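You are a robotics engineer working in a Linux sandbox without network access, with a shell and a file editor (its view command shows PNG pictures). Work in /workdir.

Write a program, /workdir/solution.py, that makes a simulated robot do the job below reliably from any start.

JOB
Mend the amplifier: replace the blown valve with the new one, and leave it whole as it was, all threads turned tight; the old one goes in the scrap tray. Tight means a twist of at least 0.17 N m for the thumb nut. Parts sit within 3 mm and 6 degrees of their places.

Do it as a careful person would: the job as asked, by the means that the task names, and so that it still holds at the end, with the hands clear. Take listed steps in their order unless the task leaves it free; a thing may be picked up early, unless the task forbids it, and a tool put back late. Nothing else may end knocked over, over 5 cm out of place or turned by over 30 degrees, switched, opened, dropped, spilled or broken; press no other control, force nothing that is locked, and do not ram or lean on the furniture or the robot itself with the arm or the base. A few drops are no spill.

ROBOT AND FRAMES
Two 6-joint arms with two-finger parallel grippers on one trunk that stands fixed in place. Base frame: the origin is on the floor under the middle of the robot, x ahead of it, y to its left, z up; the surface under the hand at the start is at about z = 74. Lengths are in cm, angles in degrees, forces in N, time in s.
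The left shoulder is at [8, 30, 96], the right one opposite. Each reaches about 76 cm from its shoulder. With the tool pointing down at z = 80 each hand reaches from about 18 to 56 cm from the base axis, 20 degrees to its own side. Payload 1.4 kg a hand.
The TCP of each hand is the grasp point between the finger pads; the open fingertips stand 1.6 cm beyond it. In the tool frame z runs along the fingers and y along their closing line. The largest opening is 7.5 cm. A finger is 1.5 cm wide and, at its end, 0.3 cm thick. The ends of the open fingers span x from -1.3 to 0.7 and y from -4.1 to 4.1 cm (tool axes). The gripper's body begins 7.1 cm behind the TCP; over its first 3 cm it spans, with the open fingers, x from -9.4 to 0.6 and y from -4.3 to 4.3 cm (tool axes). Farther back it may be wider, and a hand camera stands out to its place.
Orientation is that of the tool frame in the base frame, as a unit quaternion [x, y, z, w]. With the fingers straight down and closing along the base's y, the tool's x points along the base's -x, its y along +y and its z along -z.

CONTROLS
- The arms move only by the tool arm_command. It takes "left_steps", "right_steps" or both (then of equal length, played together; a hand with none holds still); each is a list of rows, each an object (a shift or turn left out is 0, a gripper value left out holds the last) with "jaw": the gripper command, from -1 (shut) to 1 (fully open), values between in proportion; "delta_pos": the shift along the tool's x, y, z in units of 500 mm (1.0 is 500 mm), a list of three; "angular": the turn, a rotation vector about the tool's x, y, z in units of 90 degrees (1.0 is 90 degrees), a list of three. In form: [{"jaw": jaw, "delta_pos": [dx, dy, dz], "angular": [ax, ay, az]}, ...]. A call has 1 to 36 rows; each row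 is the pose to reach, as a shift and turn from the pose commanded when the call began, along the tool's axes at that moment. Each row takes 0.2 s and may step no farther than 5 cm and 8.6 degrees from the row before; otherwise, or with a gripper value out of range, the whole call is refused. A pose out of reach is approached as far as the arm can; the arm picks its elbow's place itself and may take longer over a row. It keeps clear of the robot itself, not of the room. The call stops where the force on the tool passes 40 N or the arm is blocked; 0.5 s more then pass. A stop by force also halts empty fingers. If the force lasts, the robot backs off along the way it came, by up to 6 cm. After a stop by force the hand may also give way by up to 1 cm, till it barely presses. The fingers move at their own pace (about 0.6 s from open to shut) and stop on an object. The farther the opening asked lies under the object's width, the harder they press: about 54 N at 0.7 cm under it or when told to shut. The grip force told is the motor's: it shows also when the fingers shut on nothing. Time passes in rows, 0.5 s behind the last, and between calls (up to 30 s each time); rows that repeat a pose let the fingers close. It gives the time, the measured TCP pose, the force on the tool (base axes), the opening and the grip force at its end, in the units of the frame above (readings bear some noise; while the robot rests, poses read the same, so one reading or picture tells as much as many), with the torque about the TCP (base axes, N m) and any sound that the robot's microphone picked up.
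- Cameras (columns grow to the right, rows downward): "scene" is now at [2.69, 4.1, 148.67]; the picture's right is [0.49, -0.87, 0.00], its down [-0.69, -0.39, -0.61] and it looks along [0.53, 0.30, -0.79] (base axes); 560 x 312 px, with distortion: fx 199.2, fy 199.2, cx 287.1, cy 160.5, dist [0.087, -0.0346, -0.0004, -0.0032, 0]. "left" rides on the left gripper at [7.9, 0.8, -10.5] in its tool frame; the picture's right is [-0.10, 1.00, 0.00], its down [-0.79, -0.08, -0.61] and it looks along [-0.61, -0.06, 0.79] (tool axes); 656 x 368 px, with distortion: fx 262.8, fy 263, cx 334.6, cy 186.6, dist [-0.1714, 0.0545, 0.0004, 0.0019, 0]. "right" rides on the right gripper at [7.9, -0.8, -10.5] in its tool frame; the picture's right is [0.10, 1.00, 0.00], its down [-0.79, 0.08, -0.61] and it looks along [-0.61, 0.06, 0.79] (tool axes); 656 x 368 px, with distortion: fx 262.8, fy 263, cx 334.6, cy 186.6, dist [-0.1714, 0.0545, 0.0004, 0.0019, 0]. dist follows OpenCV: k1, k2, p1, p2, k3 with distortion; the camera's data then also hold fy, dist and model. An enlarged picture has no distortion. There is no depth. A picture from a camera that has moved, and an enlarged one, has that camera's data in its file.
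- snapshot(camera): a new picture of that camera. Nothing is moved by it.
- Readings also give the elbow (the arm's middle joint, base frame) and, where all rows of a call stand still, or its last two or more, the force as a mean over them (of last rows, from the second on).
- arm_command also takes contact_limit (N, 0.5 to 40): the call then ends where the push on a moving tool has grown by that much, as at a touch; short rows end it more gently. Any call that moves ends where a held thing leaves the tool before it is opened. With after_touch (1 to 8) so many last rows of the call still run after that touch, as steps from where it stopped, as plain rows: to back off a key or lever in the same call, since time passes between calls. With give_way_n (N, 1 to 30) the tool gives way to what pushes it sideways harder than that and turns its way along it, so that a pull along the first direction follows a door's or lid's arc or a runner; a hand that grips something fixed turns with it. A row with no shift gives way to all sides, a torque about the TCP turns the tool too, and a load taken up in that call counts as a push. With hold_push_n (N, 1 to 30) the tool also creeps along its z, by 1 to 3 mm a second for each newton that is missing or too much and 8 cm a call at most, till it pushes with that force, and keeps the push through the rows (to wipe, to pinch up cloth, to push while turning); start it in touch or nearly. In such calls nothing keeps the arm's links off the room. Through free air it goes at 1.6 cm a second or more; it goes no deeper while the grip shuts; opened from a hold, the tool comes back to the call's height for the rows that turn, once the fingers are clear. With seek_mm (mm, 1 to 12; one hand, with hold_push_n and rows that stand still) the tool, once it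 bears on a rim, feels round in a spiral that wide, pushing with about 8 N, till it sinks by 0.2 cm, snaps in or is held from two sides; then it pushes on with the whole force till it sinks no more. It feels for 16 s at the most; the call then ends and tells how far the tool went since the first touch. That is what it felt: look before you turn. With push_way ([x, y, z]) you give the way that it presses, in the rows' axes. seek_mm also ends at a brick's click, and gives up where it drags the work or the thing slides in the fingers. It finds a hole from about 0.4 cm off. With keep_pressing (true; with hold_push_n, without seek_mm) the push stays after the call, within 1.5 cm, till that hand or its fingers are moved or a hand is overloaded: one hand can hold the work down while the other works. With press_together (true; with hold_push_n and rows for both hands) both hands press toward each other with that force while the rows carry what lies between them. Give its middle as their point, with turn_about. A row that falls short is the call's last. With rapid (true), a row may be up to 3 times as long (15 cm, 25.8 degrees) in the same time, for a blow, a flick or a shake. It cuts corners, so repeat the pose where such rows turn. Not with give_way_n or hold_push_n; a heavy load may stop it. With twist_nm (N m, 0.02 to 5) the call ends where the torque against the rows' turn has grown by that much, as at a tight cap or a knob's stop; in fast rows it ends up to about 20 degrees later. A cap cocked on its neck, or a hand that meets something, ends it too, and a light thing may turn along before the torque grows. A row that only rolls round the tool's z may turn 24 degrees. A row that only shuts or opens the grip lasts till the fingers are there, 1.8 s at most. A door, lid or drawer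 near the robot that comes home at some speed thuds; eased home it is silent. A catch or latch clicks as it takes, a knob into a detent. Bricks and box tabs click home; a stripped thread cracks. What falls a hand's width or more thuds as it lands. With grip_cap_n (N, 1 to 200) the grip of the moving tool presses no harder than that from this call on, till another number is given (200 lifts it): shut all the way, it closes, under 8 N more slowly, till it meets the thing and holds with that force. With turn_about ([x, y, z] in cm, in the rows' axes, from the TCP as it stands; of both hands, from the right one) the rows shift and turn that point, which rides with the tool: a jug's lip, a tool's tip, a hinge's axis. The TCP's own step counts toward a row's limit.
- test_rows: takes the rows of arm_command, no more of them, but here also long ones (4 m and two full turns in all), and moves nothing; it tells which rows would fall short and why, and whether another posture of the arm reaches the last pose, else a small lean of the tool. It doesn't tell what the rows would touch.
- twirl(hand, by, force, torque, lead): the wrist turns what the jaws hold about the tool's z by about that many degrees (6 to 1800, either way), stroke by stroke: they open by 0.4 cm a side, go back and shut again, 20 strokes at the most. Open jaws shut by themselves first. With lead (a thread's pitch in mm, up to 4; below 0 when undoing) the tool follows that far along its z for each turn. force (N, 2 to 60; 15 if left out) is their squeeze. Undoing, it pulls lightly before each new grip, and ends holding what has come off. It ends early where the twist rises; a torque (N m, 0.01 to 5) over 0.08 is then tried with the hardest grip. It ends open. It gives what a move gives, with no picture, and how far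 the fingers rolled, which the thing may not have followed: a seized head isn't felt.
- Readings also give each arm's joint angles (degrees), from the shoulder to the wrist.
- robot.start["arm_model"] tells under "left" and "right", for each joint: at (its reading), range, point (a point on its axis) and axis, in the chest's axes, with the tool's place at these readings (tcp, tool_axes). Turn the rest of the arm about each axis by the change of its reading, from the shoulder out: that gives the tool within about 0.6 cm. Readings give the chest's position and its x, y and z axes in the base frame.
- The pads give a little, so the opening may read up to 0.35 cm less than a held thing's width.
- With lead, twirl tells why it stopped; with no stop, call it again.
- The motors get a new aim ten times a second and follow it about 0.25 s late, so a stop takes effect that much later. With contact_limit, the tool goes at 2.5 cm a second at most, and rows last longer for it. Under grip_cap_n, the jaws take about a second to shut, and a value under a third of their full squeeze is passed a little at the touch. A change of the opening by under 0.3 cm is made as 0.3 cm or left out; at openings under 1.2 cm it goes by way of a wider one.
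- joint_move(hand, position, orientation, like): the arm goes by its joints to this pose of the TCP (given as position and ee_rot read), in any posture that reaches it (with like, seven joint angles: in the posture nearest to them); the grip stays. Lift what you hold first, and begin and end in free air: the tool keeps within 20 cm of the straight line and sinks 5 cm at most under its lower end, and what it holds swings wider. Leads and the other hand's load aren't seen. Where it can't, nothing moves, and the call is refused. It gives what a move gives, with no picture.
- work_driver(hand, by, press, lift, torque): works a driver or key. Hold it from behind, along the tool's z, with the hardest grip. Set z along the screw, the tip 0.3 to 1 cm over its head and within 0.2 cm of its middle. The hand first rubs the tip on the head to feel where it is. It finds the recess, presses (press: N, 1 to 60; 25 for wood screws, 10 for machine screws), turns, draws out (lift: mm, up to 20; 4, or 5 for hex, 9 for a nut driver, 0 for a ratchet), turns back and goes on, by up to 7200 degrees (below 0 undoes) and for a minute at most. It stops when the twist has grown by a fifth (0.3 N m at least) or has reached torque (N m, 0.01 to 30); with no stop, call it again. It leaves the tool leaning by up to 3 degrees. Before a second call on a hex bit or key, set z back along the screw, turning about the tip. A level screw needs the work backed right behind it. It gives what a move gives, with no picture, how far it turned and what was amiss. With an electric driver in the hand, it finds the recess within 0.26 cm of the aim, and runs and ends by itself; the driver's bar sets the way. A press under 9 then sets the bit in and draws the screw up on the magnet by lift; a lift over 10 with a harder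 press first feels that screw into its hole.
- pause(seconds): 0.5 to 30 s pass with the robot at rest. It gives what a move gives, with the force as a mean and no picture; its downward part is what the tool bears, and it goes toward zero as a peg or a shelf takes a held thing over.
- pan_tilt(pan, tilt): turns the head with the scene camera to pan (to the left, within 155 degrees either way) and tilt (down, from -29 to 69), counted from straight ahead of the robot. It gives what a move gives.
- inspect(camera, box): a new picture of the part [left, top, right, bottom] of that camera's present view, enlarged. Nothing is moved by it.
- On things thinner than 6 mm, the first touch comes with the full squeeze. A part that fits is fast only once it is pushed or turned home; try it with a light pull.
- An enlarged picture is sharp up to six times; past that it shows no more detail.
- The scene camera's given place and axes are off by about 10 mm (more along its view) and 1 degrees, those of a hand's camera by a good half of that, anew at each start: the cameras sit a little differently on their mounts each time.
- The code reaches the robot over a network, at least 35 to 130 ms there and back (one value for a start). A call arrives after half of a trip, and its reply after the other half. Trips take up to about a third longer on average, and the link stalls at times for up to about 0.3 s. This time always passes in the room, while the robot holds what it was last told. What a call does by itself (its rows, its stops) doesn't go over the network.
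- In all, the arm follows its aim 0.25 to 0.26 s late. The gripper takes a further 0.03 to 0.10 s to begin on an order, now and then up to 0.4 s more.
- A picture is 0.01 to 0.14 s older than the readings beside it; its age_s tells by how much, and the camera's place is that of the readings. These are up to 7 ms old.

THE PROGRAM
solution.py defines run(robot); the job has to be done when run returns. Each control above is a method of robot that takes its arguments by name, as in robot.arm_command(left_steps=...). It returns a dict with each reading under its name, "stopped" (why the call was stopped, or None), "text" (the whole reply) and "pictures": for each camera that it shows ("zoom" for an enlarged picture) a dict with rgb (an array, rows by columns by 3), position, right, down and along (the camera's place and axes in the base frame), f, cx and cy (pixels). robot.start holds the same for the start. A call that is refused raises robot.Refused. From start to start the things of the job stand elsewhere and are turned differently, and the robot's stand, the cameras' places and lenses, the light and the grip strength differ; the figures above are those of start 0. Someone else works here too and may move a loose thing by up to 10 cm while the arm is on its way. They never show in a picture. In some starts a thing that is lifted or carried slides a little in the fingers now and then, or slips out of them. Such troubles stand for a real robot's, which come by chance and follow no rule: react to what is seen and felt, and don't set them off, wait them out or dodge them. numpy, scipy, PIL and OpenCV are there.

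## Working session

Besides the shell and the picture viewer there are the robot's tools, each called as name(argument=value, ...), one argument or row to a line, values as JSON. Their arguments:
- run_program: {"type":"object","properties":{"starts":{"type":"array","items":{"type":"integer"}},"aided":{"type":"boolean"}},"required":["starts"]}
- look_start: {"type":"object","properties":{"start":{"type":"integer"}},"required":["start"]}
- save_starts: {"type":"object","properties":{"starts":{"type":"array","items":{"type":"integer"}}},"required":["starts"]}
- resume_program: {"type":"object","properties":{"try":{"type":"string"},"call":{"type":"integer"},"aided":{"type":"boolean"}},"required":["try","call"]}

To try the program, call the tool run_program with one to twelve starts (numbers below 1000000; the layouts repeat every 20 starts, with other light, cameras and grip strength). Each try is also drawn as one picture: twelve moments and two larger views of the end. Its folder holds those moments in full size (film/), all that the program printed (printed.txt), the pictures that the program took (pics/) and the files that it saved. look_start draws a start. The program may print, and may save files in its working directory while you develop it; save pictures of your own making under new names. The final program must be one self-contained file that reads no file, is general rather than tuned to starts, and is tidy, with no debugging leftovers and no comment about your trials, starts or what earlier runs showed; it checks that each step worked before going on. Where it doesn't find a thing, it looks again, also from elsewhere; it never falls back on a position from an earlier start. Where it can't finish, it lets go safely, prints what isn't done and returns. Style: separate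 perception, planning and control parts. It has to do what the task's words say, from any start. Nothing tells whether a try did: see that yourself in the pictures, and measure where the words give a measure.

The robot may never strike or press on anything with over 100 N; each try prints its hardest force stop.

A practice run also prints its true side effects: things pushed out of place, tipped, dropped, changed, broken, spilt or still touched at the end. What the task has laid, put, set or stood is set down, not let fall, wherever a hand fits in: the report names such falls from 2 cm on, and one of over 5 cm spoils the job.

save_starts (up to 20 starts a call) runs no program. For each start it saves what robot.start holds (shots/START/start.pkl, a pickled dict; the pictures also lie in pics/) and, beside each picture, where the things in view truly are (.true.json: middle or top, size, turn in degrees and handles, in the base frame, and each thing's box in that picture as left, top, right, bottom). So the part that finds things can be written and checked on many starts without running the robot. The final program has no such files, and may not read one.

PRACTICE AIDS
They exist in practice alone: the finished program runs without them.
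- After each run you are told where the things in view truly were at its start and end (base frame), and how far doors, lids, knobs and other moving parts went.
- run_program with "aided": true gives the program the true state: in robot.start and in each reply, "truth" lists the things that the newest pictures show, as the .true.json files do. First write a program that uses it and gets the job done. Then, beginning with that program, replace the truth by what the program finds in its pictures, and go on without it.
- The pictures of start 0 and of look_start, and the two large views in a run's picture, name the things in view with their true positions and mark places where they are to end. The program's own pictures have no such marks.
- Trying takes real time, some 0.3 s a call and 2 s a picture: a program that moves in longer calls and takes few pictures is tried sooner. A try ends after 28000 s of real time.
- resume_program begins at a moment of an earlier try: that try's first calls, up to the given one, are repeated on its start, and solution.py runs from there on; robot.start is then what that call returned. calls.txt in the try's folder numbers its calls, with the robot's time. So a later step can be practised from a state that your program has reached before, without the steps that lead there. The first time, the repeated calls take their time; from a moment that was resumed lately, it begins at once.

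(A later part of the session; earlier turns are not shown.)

View /workdir/pics/m0.png

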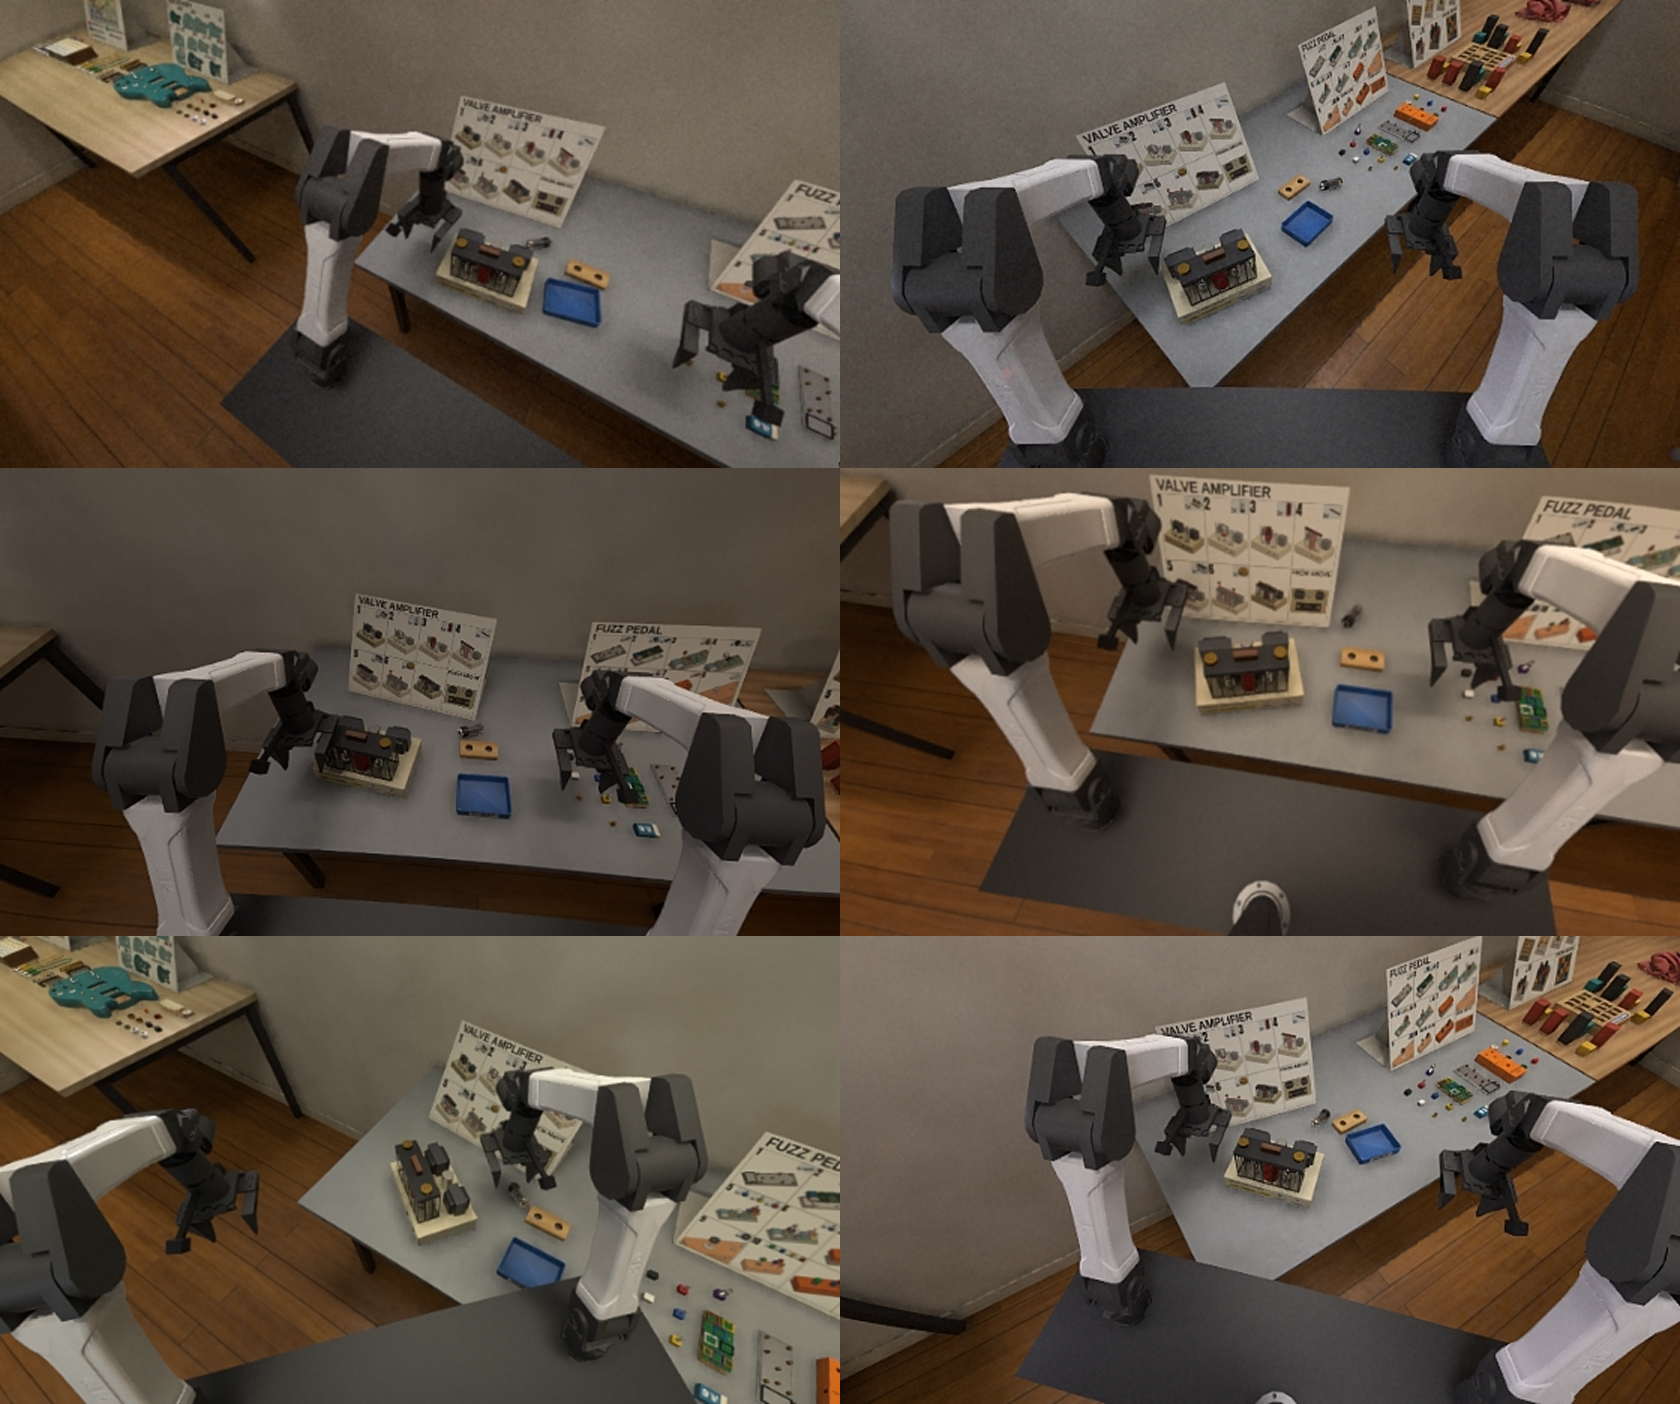

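```bash
cd /workdir; cat > solution.py <<'E'
import numpy as np
def run(robot):
    r=robot.inspect(camera='scene',box=[195,0,345,110])
    print(r['text']); print({k:(v.shape if k=='rgb' else v) for k,v in r['pictures']['zoom'].items()})
    for b in ([205,15,275,65],[265,15,335,65],[205,55,275,105],[265,55,335,105],[225,95,325,170],[310,80,400,180],[325,85,360,112]):
        r=robot.inspect(camera='scene',box=b)
        print({k:(v.shape if k=='rgb' else v) for k,v in r['pictures']['zoom'].items()})
    print(r.get('truth'))
    print([a for a in dir(robot)])
E
```

```text
(no output)
```

run_program(
  starts=[3],
  aided=true,
)

```text
start 3: the program ran to its end; ended at 0 s after 8 calls; force stops 0; side effects: none; picture: runs/003_start3/film.png
truly, at the start (base frame, cm): valve amplifier middle [41.4, 11.6, 82.6], turned -74.0 degrees; guard cage middle [37.7, 10.6, 85.7], turned -74.0 degrees; new valve middle [64.3, -11.8, 75.5], turned 54.0 degrees; valve shield middle [37.7, 10.6, 83.8], turned -74.0 degrees; thumb nut middle [35.9, 17.1, 90.6], turned -74.0 degrees; thumb nut middle [39.6, 4.0, 90.6], turned -74.0 degrees; scrap tray top [37.7, -15.8, 74.4], turned 90.0 degrees; transistor middle [39.7, -40.0, 74.7], turned -90.0 degrees; white jack socket middle [45.7, -39.8, 74.7], turned -90.0 degrees; scrap tray middle [37.7, -15.8, 75.5], turned -90.0 degrees; black jack socket middle [51.7, -40.2, 74.7], turned -90.0 degrees; yellow potentiometer middle [39.7, -46.2, 75.7], turned -90.0 degrees; blue potentiometer middle [45.7, -46.2, 75.7], turned -90.0 degrees; valve stand middle [51.7, -15.2, 74.9], turned -90.0 degrees; red potentiometer middle [51.7, -46.2, 75.7], turned -90.0 degrees; circuit board middle [44.2, -53.2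, 75.6], turned -90.0 degrees
truly, at the end (base frame, cm): valve amplifier middle [41.4, 11.6, 82.6], turned -74.0 degrees; guard cage middle [37.7, 10.6, 85.7], turned -74.0 degrees; new valve middle [64.3, -11.8, 75.5], turned 54.0 degrees; valve shield middle [37.7, 10.6, 83.8], turned -74.0 degrees; thumb nut middle [35.9, 17.1, 90.6], turned -74.0 degrees; thumb nut middle [39.6, 4.0, 90.6], turned -74.0 degrees; scrap tray top [37.7, -15.8, 74.4], turned 90.0 degrees; transistor middle [39.7, -40.0, 74.7], turned -90.0 degrees; white jack socket middle [45.7, -39.8, 74.7], turned -90.0 degrees; scrap tray middle [37.7, -15.8, 75.5], turned -90.0 degrees; black jack socket middle [51.7, -40.2, 74.7], turned -90.0 degrees; yellow potentiometer middle [39.7, -46.2, 75.7], turned -90.0 degrees; blue potentiometer middle [45.7, -46.2, 75.7], turned -90.0 degrees; valve stand middle [51.7, -15.2, 74.9], turned -90.0 degrees; red potentiometer middle [51.7, -46.2, 75.7], turned -90.0 degrees; circuit board middle [44.2, -53.2, 75.6], turned -90.0 degrees
aw': -74.0, 'tilt': 0, 'foot_top_z': [74.0, 91.3]}, {'name': 'guard cage', 'centre': [37.7, 10.6, 85.7], 'size': [17.0, 5.6, 12.6], 'yaw': -74.0, 'tilt': 0, 'foot_top_z': [79.4, 92.0]}, {'name': 'new valve', 'centre': [64.3, -11.8, 75.5], 'size': [3.2, 3.2, 8.0], 'yaw': 54.0, 'tilt': 92, 'foot_top_z': [73.5, 77.5]}, {'name': 'valve shield', 'centre': [37.7, 10.6, 83.8], 'size': [4.1, 4.1, 8.8], 'yaw': -74.0, 'tilt': 0, 'foot_top_z': [79.4, 88.2]}, {'name': 'thumb nut', 'centre': [35.9, 17.1, 90.6], 'size': [2.5, 2.4, 1.3], 'yaw': -74.0, 'tilt': 0, 'foot_top_z': [90.0, 91.3]}, {'name': 'thumb nut', 'centre': [39.6, 4.0, 90.6], 'size': [2.5, 2.4, 1.3], 'yaw': -74.0, 'tilt': 0, 'foot_top_z': [90.0, 91.3]}, {'name': 'scrap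 tray', 'top': [37.7, -15.8, 74.4], 'size': [12.2, 9.2], 'yaw': 90.0}, {'name': 'transistor', 'centre': [39.7, -40.0, 74.7], 'size': [1.0, 1.0, 1.4], 'yaw': -90.0, 'tilt': 0, 'foot_top_z': [74.0, 75.4]}, {'name': 'white jack socket', 'centre': [45.7, -39.8, 74.7], 'size': [2.1, 1.5, 1.5], 'yaw': -90.0, 'tilt': 0, 'foot_top_z': [74.0, 75.5]}, {'name': 'scrap tray', 'centre': [37.7, -15.8, 75.5], 'size': [13.0, 10.0, 3.0], 'yaw': -90.0, 'tilt': 0, 'foot_top_z': [74.0, 77.0]}, {'name': 'black jack socket', 'centre': [51.7, -40.2, 74.7], 'size': [2.1, 1.5, 1.5], 'yaw': -90.0, 'tilt': 0, 'foot_top_z': [74.0, 75.5]}, {'name': 'yellow potentiometer', 'centre': [39.7, -46.2, 75.7], 'size': [1.6, 1.6, 3.4], 'yaw': -90.0, 'tilt': 0, 'foot_top_z': [74.0, 77.4]}, {'name': 'blue potentiometer', 'centre': [45.7, -46.2, 75.7], 'size': [1.6, 1.6, 3.4], 'yaw': -90.0, 'tilt': 0, 'foot_top_z': [74.0, 77.4]}, {'name': 'valve stand', 'centre': [51.7, -15.2, 74.9], 'size': [10.4, 5.0, 1.8], 'yaw': -90.0, 'tilt': 0, 'foot_top_z': [74.0, 75.8]}, {'name': 'red potentiometer', 'centre': [51.7, -46.2, 75.7], 'size': [1.6, 1.6, 3.4], 'yaw': -90.0, 'tilt': 0, 'foot_top_z': [74.0, 77.4]}, {'name': 'circuit board', 'centre': [44.2, -53.2, 75.6], 'size': [5.2, 10.5, 0.6], 'yaw': -90.0, 'tilt': 0, 'foot_top_z': [75.3, 75.9]}]
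['Refused', '__class__', '__delattr__', '__dict__', '__dir__', '__doc__', '__eq__', '__firstlineno__', '__format__', '__ge__', '__getattr__', '__getattribute__', '__getstate__', '__gt__', '__hash__', '__init__', '__init_subclass__', '__le__', '__lt__', '__module__', '__ne__', '__new__', '__reduce__', '__reduce_ex__', '__repr__', '__setattr__', '__sizeof__', '__static_attributes__', '__str__', '__subclasshook__', '__weakref__', '_answer', '_n', 'start']
```

```bash
cd /workdir; ls -R runs/003_start3; head -c 1800 runs/003_start3/printed.txt; cat runs/003_start3/calls.txt
```

```text
runs/003_start3:
calls.txt
film
film.png
pics
printed.txt
solution.py

runs/003_start3/film:
00_0s.png
01_0s.png
02_0s.png
03_0s.png
04_0s.png
05_0s.png
06_0s.png
07_0s.png
08_0s.png
09_0s.png
10_0s.png
11_0s.png

runs/003_start3/pics:
000_left.json
000_left.png
000_right.json
000_right.png
000_scene.json
000_scene.png
001_zoom.json
001_zoom.png
002_zoom.json
002_zoom.png
003_zoom.json
003_zoom.png
004_zoom.json
004_zoom.png
005_zoom.json
005_zoom.png
006_zoom.json
006_zoom.png
007_zoom.json
007_zoom.png
008_zoom.json
008_zoom.png
2.95 times; it has an f, cx and cy of its own
{'position': array([  2.03,   1.11, 147.05]), 'right': array([ 0.1646, -0.9864,  0.    ]), 'down': array([-0.8931, -0.149 , -0.4244]), 'along': array([ 0.4186,  0.0699, -0.9055]), 'f': 666.0, 'cx': 328.1, 'cy': 458.1, 'age_s': 0.029, 'rgb': (312, 560, 3)}
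{'position': array([  2.03,   1.11, 147.05]), 'right': array([ 0.1646, -0.9864,  0.    ]), 'down': array([-0.8931, -0.149 , -0.4244]), 'along': array([ 0.4186,  0.0699, -0.9055]), 'f': 1461.1, 'cx': 575.7, 'cy': 915.2, 'age_s': 0.045, 'rgb': (312, 560, 3)}
{'position': array([  2.03,   1.11, 147.05]), 'right': array([ 0.1646, -0.9864,  0.    ]), 'down': array([-0.8931, -0.149 , -0.4244]), 'along': array([ 0.4186,  0.0699, -0.9055]), 'f': 1483.2, 'cx': 195.5, 'cy': 930.1, 'age_s': 0.028, 'rgb': (312, 560, 3)}
{'position': array([  2.03,   1.11, 147.05]), 'right': array([ 0.1646, -0.9864,  0.    ]), 'down': array([-0.8931, -0.149 , -0.4244]), 'along': array([ 0.4186,  0.0699, -0.9055]), 'f': 1432.6, 'cx': 573.0, 'cy': 658.5, 'age_s': 0.045, 'rgb': (312, 560, 3)}
{'position': array([  2.03,   1.11, 147.05]), 'right': array([ 0.1646, -0.9864,  0.    ]), 'down': array([-0.8931, -0.149 , -0.4244]), 'along': array([ 0.4186,  0.0699, -0.9055]), 'f': 1444.4, 'cx': 197.5, 'cy': 664.3, 'age_s': 0.038, 'rgb': (312, 560, 3)}
{'position': array([  2.03,   1.11, 147.05]), 'right': array([ 0.1646, -0.9864,  0.    ]), 'down': array([-0.8931, -0.149 , -0.4244]), 'along': array([ 0.4186,  0.0699, -0.9055]), 'f': 943.9, 'cx': 329.5, 'cy': 272.0, 'age_s': 0.031, 'rgb': (312, 560, 3)}
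{'position': array([  2.03,   1.11, 147.05]), 'right': array([ 0.1646, -0.9864,  0.    ]), 'down': array([-0.8931, -0.149 , -0.4244]), 'along': array([ 0.4186,  0.0699, -0.9055]), 'f': 708.8, 'cx': 69.3, 'cy': 250.1 0.0 s inspect
2 0.1 s inspect
3 0.1 s inspect
4 0.2 s inspect
5 0.2 s inspect
6 0.3 s inspect
7 0.4 s inspect
8 0.4 s inspect
```

```bash
cd /workdir; cat > mont.py <<'E'
import sys,cv2,numpy as np
def mont(files,out,cols=2,scale=1.0):
    ims=[cv2.imread(f) for f in files]
    h=max(i.shape[0] for i in ims); w=max(i.shape[1] for i in ims)
    o=[]
    for f,i in zip(files,ims):
        c=np.zeros((h,w,3),np.uint8); c[:i.shape[0],:i.shape[1]]=i
        c=cv2.resize(c,None,fx=scale,fy=scale,interpolation=cv2.INTER_CUBIC if scale>1 else cv2.INTER_AREA)
        cv2.putText(c,f.split('/')[-1][:-4],(4,14),0,0.5,(0,255,255),1)
        o.append(c)
    while len(o)%cols: o.append(o[0]*0)
    cv2.imwrite(out,np.vstack([np.hstack(o[i:i+cols]) for i in range(0,len(o),cols)]))
if __name__=='__main__':
    mont(sys.argv[4:],sys.argv[1],int(sys.argv[2]),float(sys.argv[3]))
E
python3 mont.py pics/a.png 2 1.5 runs/003_start3/pics/00[2-5]_zoom.png;python3 mont.py pics/b.png 2 1.5 runs/003_start3/pics/00[1678]_zoom.png
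```

```text
(no output)
```

View /workdir/pics/a.png

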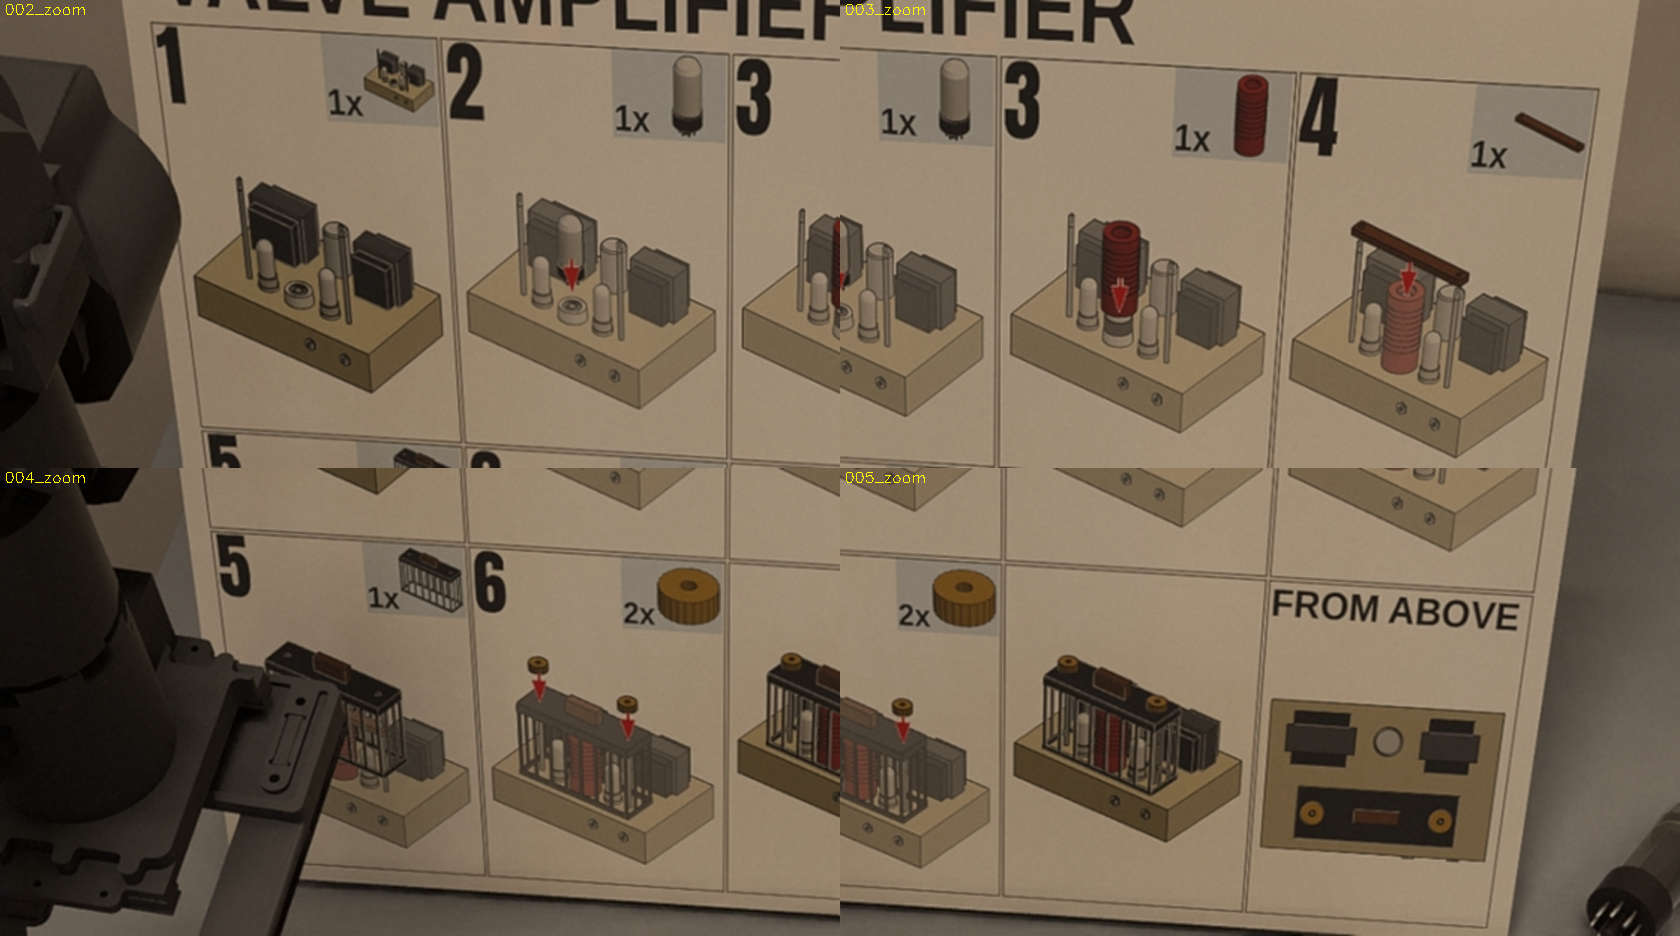

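View /workdir/pics/b.png

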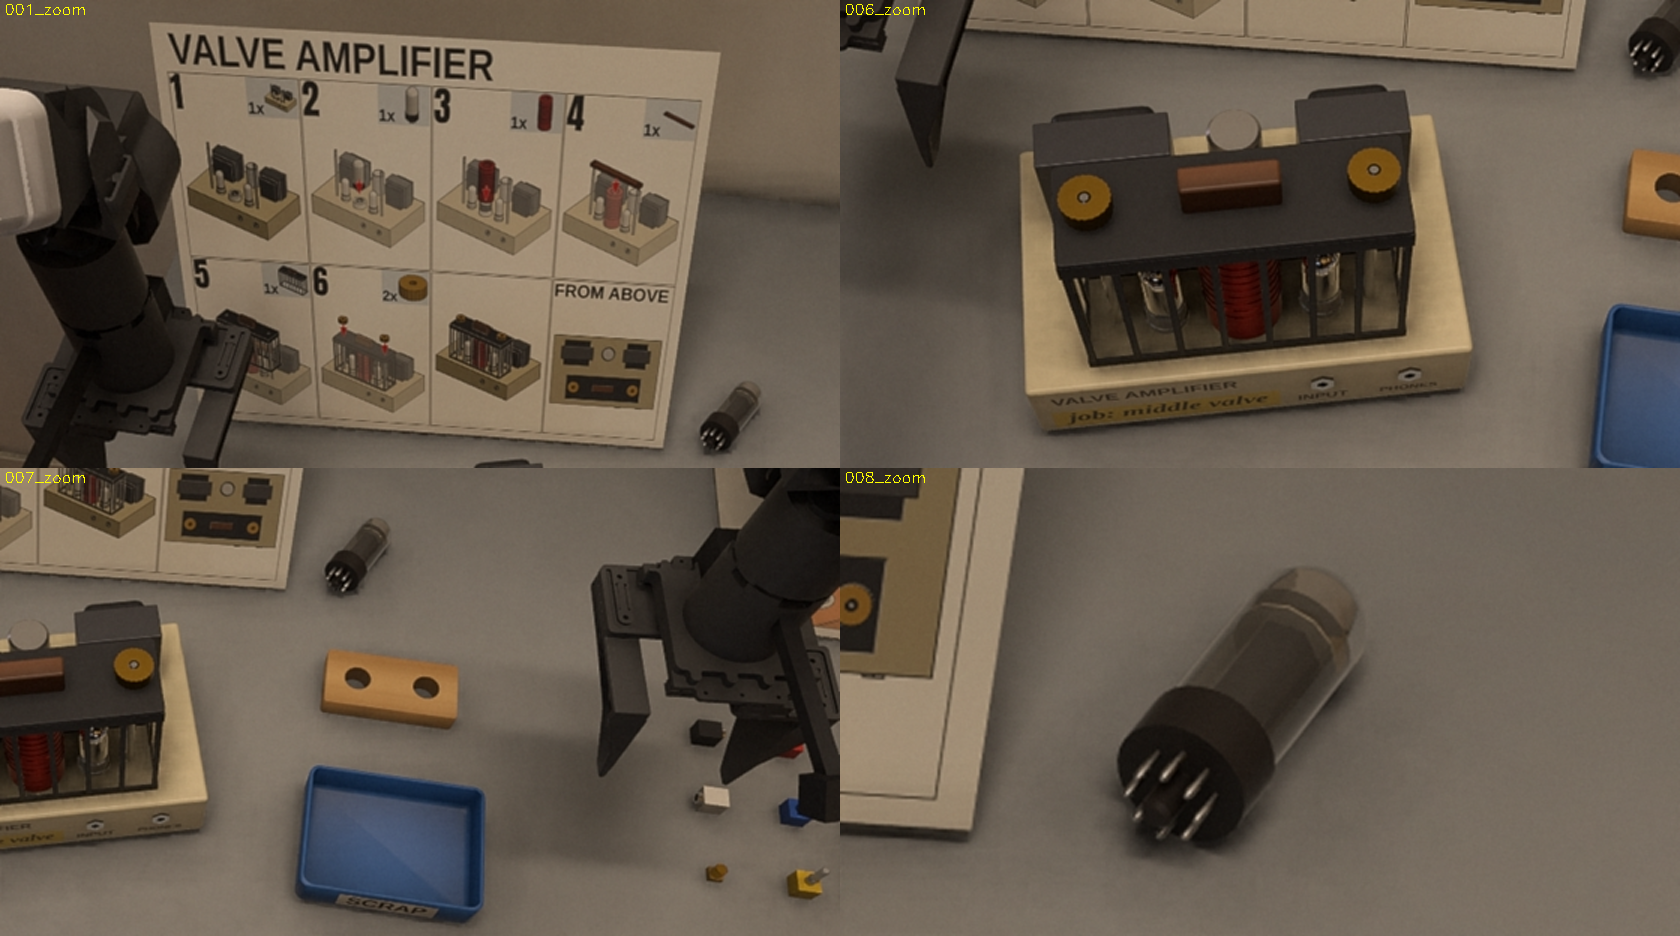

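View /workdir/runs/003_start3/film.png

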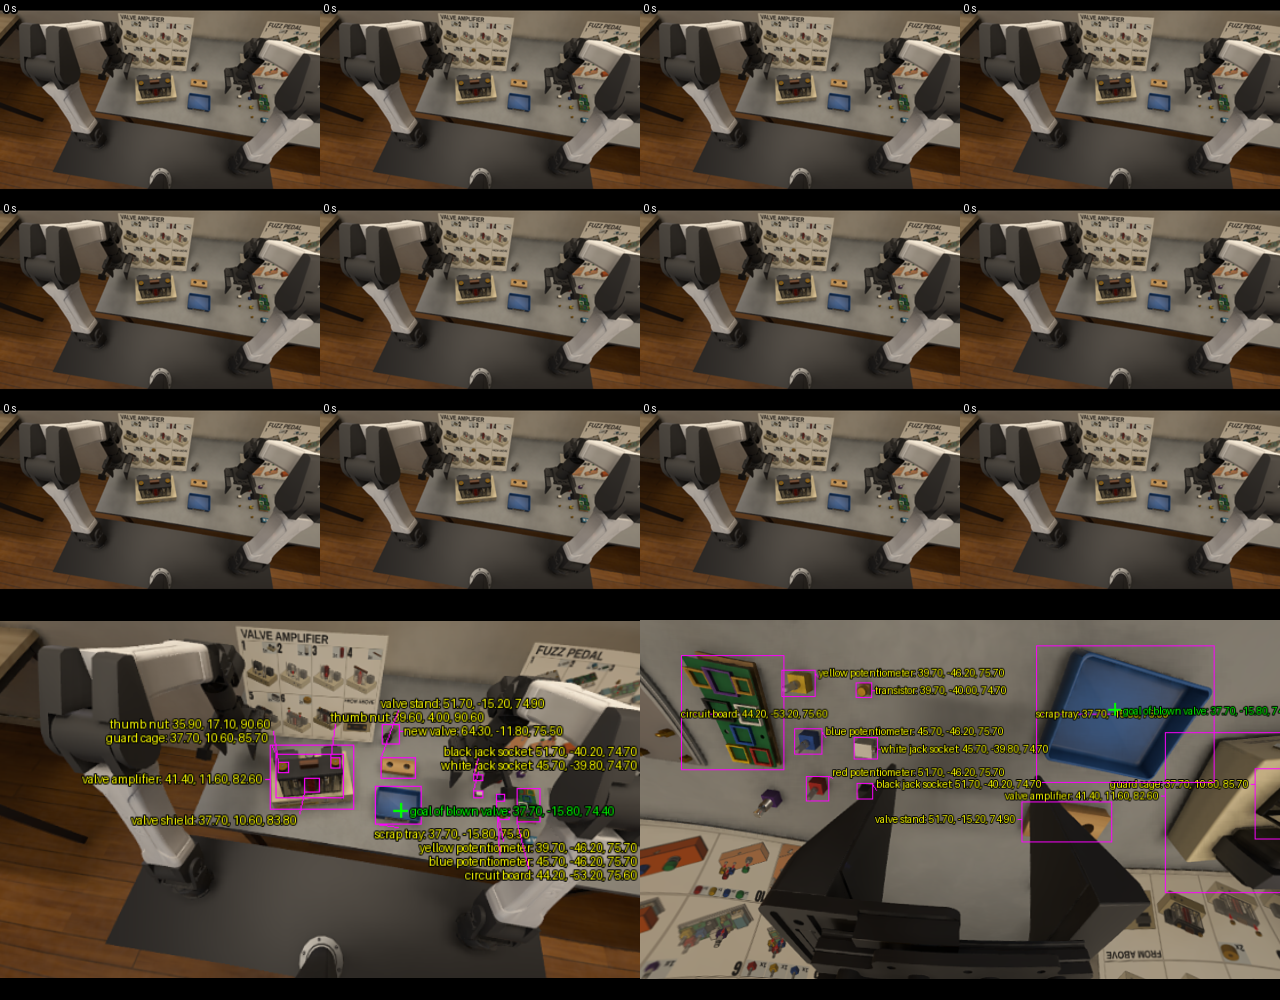

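```bash
cd /workdir; python3 -c "
import pickle,numpy as np,cv2
ims=[pickle.load(open(f'shots/{s}/start.pkl','rb'))['pictures']['scene']['rgb'].copy() for s in range(6,20)]
for i,im in enumerate(ims): cv2.putText(im,str(i+6),(4,20),0,0.7,(255,255,0),2)
ims.append(ims[0]*0)
m=np.vstack([np.hstack(ims[i:i+3]) for i in range(0,15,3)])
cv2.imwrite('pics/a.png',m[...,::-1])
"; grep -h keeper -r shots/16/pics/*.json | python3 -c "
import sys,json
for l in sys.stdin:
    for t in json.loads(l)['things']:
        if 'keeper' in t['name']: print(t)"
```

```text
{'name': 'keeper bar', 'centre': [43.3, 30.0, 88.6], 'size': [15.2, 1.8, 0.8], 'yaw': -71.0, 'tilt': 0, 'foot_top_z': [88.2, 89.0], 'box': [141, 332, 156, 339]}
{'name': 'keeper bar', 'centre': [43.3, 30.0, 88.6], 'size': [15.2, 1.8, 0.8], 'yaw': -71.0, 'tilt': 0, 'foot_top_z': [88.2, 89.0]}
{'name': 'keeper bar', 'centre': [43.3, 30.0, 88.6], 'size': [15.2, 1.8, 0.8], 'yaw': -71.0, 'tilt': 0, 'foot_top_z': [88.2, 89.0]}
```

View /workdir/pics/a.png

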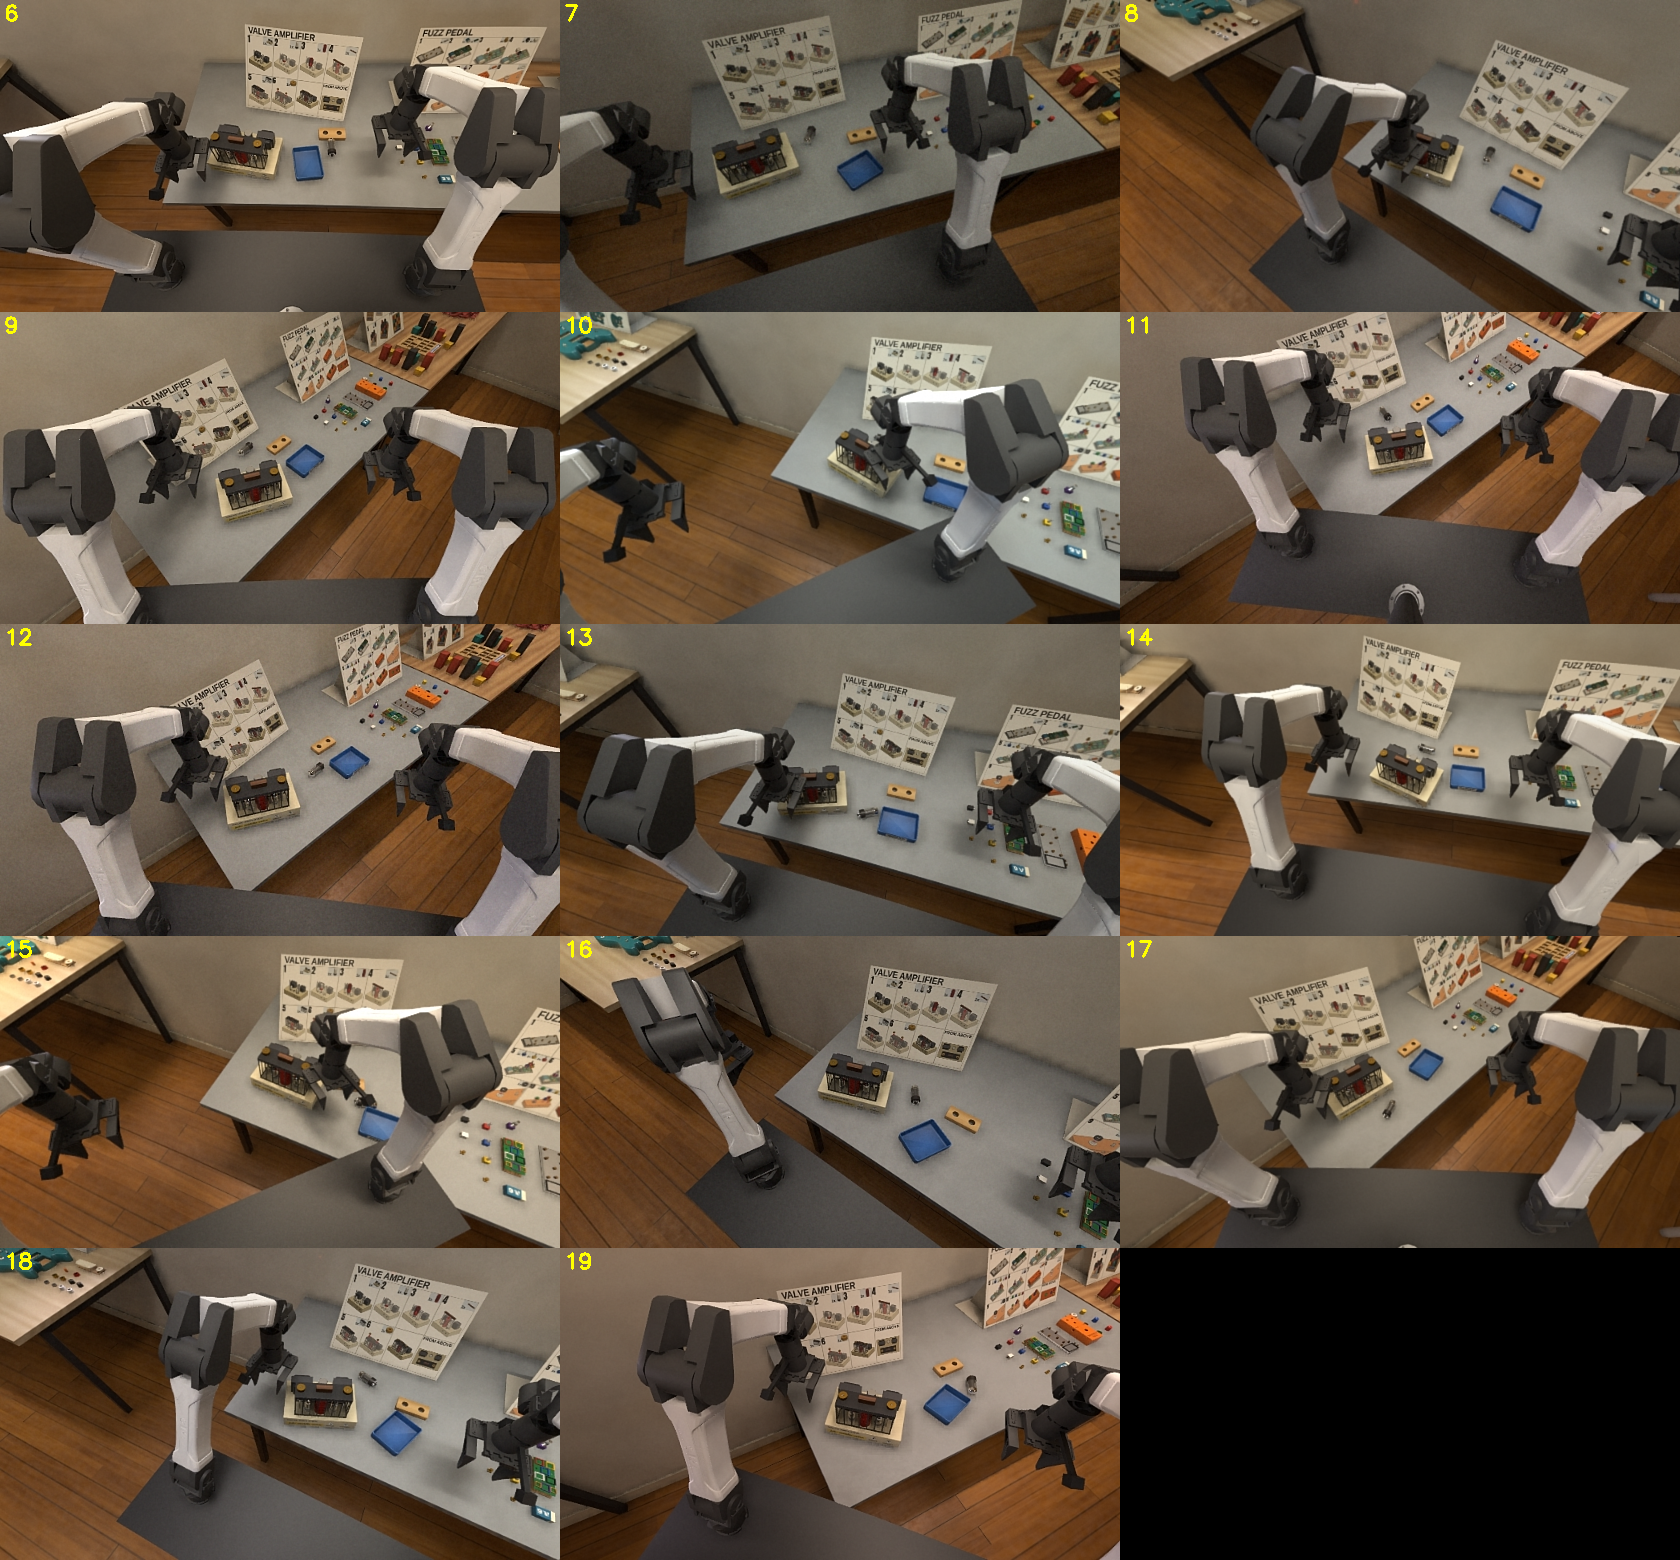

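```bash
cd /workdir; cat > kin0.py <<'E'
import pickle,numpy as np
from scipy.spatial.transform import Rotation as Rot
def zero_model(m):
    at=np.radians(m['at']); P=np.array(m['point'],float); A=np.array(m['axis'],float)
    tcp=np.array(m['tcp'],float); T=np.array(m['tool_axes'],float)
    for j in range(7):
        if j==2: continue
        R=Rot.from_rotvec(-at[j]*A[j]/np.linalg.norm(A[j])).as_matrix()
        for k in range(j+1,7):
            P[k]=P[j]+R@(P[k]-P[j]); A[k]=R@A[k]
        tcp=P[j]+R@(tcp-P[j]); T=(R@T.T).T
    return P,A,tcp,T
np.set_printoptions(precision=3,suppress=True)
for s in (0,16,6):
  d=pickle.load(open(f'shots/{s}/start.pkl','rb'))
  for h in ('left','right'):
    P,A,t,T=zero_model(d['arm_model'][h]); print(s,h,d['arm_model'][h]['at']); print(np.hstack([P,A])[[0,1,3,4,5,6]].tolist() if 0 else np.hstack([P,A])[[0,1,3,4,5,6]]); print(t,T.ravel())
E
python3 kin0.py
```

```text
0 left [-0.09, 26.95, 0.0, 92.98, 59.42, 90.44, -0.18]
[[ 6.    30.    -4.09   0.     0.    -1.   ]
 [ 8.    29.997  0.    -0.     1.     0.   ]
 [ 7.997 29.998 26.395 -0.     1.    -0.   ]
 [ 1.991 29.999 50.896 -0.     1.    -0.   ]
 [-1.955 30.002 58.302 -1.    -0.    -0.   ]
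 [ 1.996 26.477 58.301 -0.     1.    -0.   ]]
[ 6.396 13.376 58.304] [ 1.  0.  0. -0.  0.  1.  0. -1.  0.]
0 right [0.18, 26.94, 0.0, 93.03, 59.71, 90.3, -0.22]
[[  6.    -30.     -4.09    0.      0.      1.   ]
 [  8.    -29.996   0.     -0.      1.      0.   ]
 [  7.997 -29.995  26.404  -0.      1.     -0.   ]
 [  1.997 -30.002  50.902  -0.      1.      0.   ]
 [ -1.952 -30.005  58.305   1.      0.      0.   ]
 [  1.998 -26.477  58.304  -0.      1.     -0.   ]]
[  6.391 -13.371  58.304] [ 1.  0. -0.  0. -0. -1. -0.  1. -0.]
16 left [-62.09, 23.52, 0.0, 97.91, 57.86, 90.93, -61.94]
[[ 6.    30.    -4.09   0.     0.    -1.   ]
 [ 8.004 29.998  0.     0.     1.     0.   ]
 [ 8.002 30.001 26.403  0.     1.     0.   ]
 [ 2.009 30.001 50.898  0.     1.     0.   ]
 [-1.947 30.008 58.298 -1.     0.     0.   ]
 [ 2.007 26.475 58.296  0.     1.    -0.   ]]
[ 6.401 13.373 58.296] [ 1. -0. -0.  0.  0.  1. -0. -1.  0.]
16 right [-0.2, 27.05, 0.0, 93.09, 59.55, 90.31, -0.19]
[[  6.    -30.     -4.09    0.      0.      1.   ]
 [  8.    -29.993   0.      0.      1.      0.   ]
 [  8.005 -30.001  26.4     0.      1.     -0.   ]
 [  2.002 -29.996  50.898   0.      1.     -0.   ]
 [ -1.938 -30.002  58.3     1.     -0.     -0.   ]
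 [  2.011 -26.473  58.294  -0.      1.      0.   ]]
[  6.409 -13.365  58.302] [ 1.  0. -0. -0.  0. -1. -0.  1.  0.]
6 left [-0.19, 7.7, 0.0, 117.2, 56.66, 89.58, -0.26]
[[ 6.    30.    -4.09   0.     0.    -1.   ]
 [ 8.    29.993  0.    -0.     1.     0.   ]
 [ 7.993 30.001 26.397 -0.     1.     0.   ]
 [ 1.986 30.001 50.896 -0.     1.     0.   ]
 [-1.967 29.998 58.301 -1.    -0.    -0.   ]
 [ 1.979 26.47  58.301 -0.     1.     0.   ]]
[ 6.387 13.376 58.304] [ 1.  0.  0. -0. -0.  1.  0. -1. -0.]
6 right [-0.16, 27.04, 0.0, 93.16, 59.42, 90.41, -0.2]
[[  6.    -30.     -4.09    0.      0.      1.   ]
 [  8.    -29.994   0.      0.      1.      0.   ]
 [  8.    -30.     26.395   0.      1.     -0.   ]
 [  1.995 -29.999  50.889   0.      1.     -0.   ]
 [ -1.956 -29.997  58.295   1.     -0.     -0.   ]
 [  1.987 -26.473  58.291   0.      1.      0.   ]]
[  6.395 -13.372  58.295] [ 1. -0. -0. -0.  0. -1.  0.  1.  0.]
```

```bash
mkdir -p /workdir/dev; cd /workdir/dev; cat > lib0.py <<'E'
import numpy as np, time, pickle
from scipy.spatial.transform import Rotation as Rot
np.set_printoptions(precision=2,suppress=True,linewidth=160)
def rotv(v): return Rot.from_rotvec(np.asarray(v,float)).as_matrix()
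def rvec(R): return Rot.from_matrix(R).as_rotvec()
def rz(d): return rotv([0,0,np.radians(d)])
def ry(d): return rotv([0,np.radians(d),0])
def rx(d): return rotv([np.radians(d),0,0])
def pose(R,p):
    T=np.eye(4); T[:3,:3]=R; T[:3,3]=p; return T
def inv(T): return pose(T[:3,:3].T,-T[:3,:3].T@T[:3,3])
DOWN=np.diag([-1.,1,-1])
def tool_rot(heading,tilt=0.,side=0.): return rz(heading)@rx(side)@ry(-tilt)@DOWN
LIM=np.array([[-148,173],[-88,118],[2,175],[-88,88],[2,178],[-118,118]],float)
def ik(hand,T):
    s=1 if hand=='left' else -1
    R=T[:3,:3]; W=T[:3,3]-16.63*R[:,2]-4.4*R[:,0]-[6,30*s,96]
    yaw=np.degrees(np.arctan2(W[1],W[0])); r=np.hypot(W[0],W[1])-2
    L=rz(-yaw)@R; z=L[:,2]
    phi=np.degrees(np.arctan2(z[0],z[2]))%360
    if phi>330: phi-=360
    side=np.degrees(np.arcsin(np.clip(z[1],-1,1)))
    M=(ry(phi)@rx(-side)).T@L
    roll=np.degrees(np.arctan2(M[1,0],M[0,0]))
    x=r-7.4*np.sin(np.radians(phi)); h=W[2]-7.4*np.cos(np.radians(phi))
    a,b=26.4,np.hypot(6,24.5); d=np.hypot(x,h); over=d-(a+b)
    c=np.clip((d*d-a*a-b*b)/(2*a*b),-1,1); e=np.arccos(c)
    q2=np.degrees(np.arctan2(x,h)-np.arctan2(b*np.sin(e),a+b*np.cos(e)))
    q4=np.degrees(e+np.arctan2(6,24.5))
    return np.array([-s*yaw,q2,q4,phi-q2-q4,90+s*side,-s*roll]),over
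def margin(hand,T):
    q,over=ik(hand,T)
    return min((q-LIM[:,0]).min(),(LIM[:,1]-q).min()),-over
class Rig:
    def __init__(s,robot):
        s.r=robot; s.last=robot.start; s.log=[('start',{},robot.start,None)]
        s.cmd={h:s.read(h) for h in ('left','right')}
    def read(s,h): return pose(Rot.from_quat(s.last[h+'_ee_rot']).as_matrix(),s.last[h+'_position'])
    def call(s,name,**k):
        t=time.time(); r=getattr(s.r,name)(**k)
        if 'left_position' in r or 'right_position' in r: s.last={**s.last,**r}
        s.log.append((name,k,r,{h:c.copy() for h,c in s.cmd.items()})); s.dt=time.time()-t
        return r
    def rows(s,h,poses,jaw=None,**k):
        C=inv(s.cmd[h]); rows=[]
        for i,T in enumerate(poses):
            D=C@T; row={'delta_pos':(D[:3,3]/50).tolist(),'angular':(rvec(D[:3,:3])/(np.pi/2)).tolist()}
            if jaw is not None: row['jaw']=float(jaw)
            rows.append(row)
        s.cmd[h]=poses[-1].copy()
        r=s.call('arm_command',**{h+'_steps':rows},**k)
        if r['stopped']: print('STOPPED',r['stopped']); s.cmd[h]=s.read(h)
        return r
    def line(s,A,B,step=3.,ang=7.):
        w=rvec(A[:3,:3].T@B[:3,:3]); d=B[:3,3]-A[:3,3]
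        n=max(1,int(np.ceil(max(np.linalg.norm(d)/step,np.degrees(np.linalg.norm(w))/ang))))
        return [pose(A[:3,:3]@rotv(w*i/n),A[:3,3]+d*i/n) for i in range(1,n+1)]
    def move(s,h,T,step=3.,ang=7.,hold=0,jaw=None,**k):
        P=s.line(s.cmd[h],T,step,ang)+[T]*hold
        for i in range(0,len(P),36):
            r=s.rows(h,P[i:i+36],jaw,**k)
            if r['stopped']: break
        return r
    def err(s,h,T=None):
        T=s.cmd[h] if T is None else T; M=s.read(h)
        return np.r_[M[:3,3]-T[:3,3],np.degrees(rvec(M[:3,:3]@T[:3,:3].T))]
    def save(s): pickle.dump(s.log,open('log.pkl','wb'))
def truth(r,name): return [t for t in r.get('truth',[]) if t['name']==name and 'centre' in t]
E
cat > e1.py <<'E'
def run(robot):
    g=Rig(robot); h='left'
    print(ik(h,g.read(h)),robot.start['left_joint angles'],ik('right',g.read('right')),robot.start['right_joint angles'])
    r=g.move(h,pose(tool_rot(0,10),[38,32,100])); print(r['text'],list(r['pictures']),g.dt,g.err(h))
    r=g.call('test_rows',left_steps=[{'delta_pos':[0,0,0]},{'delta_pos':[0,0,-0.5]}]); print(r,g.dt)
    cage=truth(robot.start,'guard cage')[0]; c=np.array(cage['centre']); yaw=cage['yaw']+90
    T=pose(tool_rot(yaw,20),[c[0],c[1],99])
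    r=g.call('joint_move',hand=h,position=T[:3,3].tolist(),orientation=Rot.from_matrix(T[:3,:3]).as_quat().tolist()); g.cmd[h]=T
    print(r['text'],g.dt,g.err(h),ik(h,g.read(h)))
    r=g.call('snapshot',camera=h); print(r['text'],g.dt)
    r=g.call('inspect',camera='scene',box=[280,110,380,210]); print(r['text'],g.dt)
    for j in (0,-0.4,-1):
        r=g.move(h,T,hold=4,jaw=j); print(r[h+'_width'],g.dt,g.err(h))
    r=g.call('inspect',camera=h,box=[260,120,410,204]); print(r['text'],g.dt)
    for ax in range(3):
      for d in (0.1,0.1,0.1,0.1,0.3,-0.1,-0.1,-0.1,-0.1,-0.3):
        T=T.copy(); T[ax,3]+=d
        r=g.move(h,T,hold=1); print(ax,d,g.err(h),r[h+'_contact_force'],r[h+'_joint angles'],round(g.dt,2))
    g.save()
E
cat lib0.py e1.py > ../solution.py
```

```text
(no output)
```

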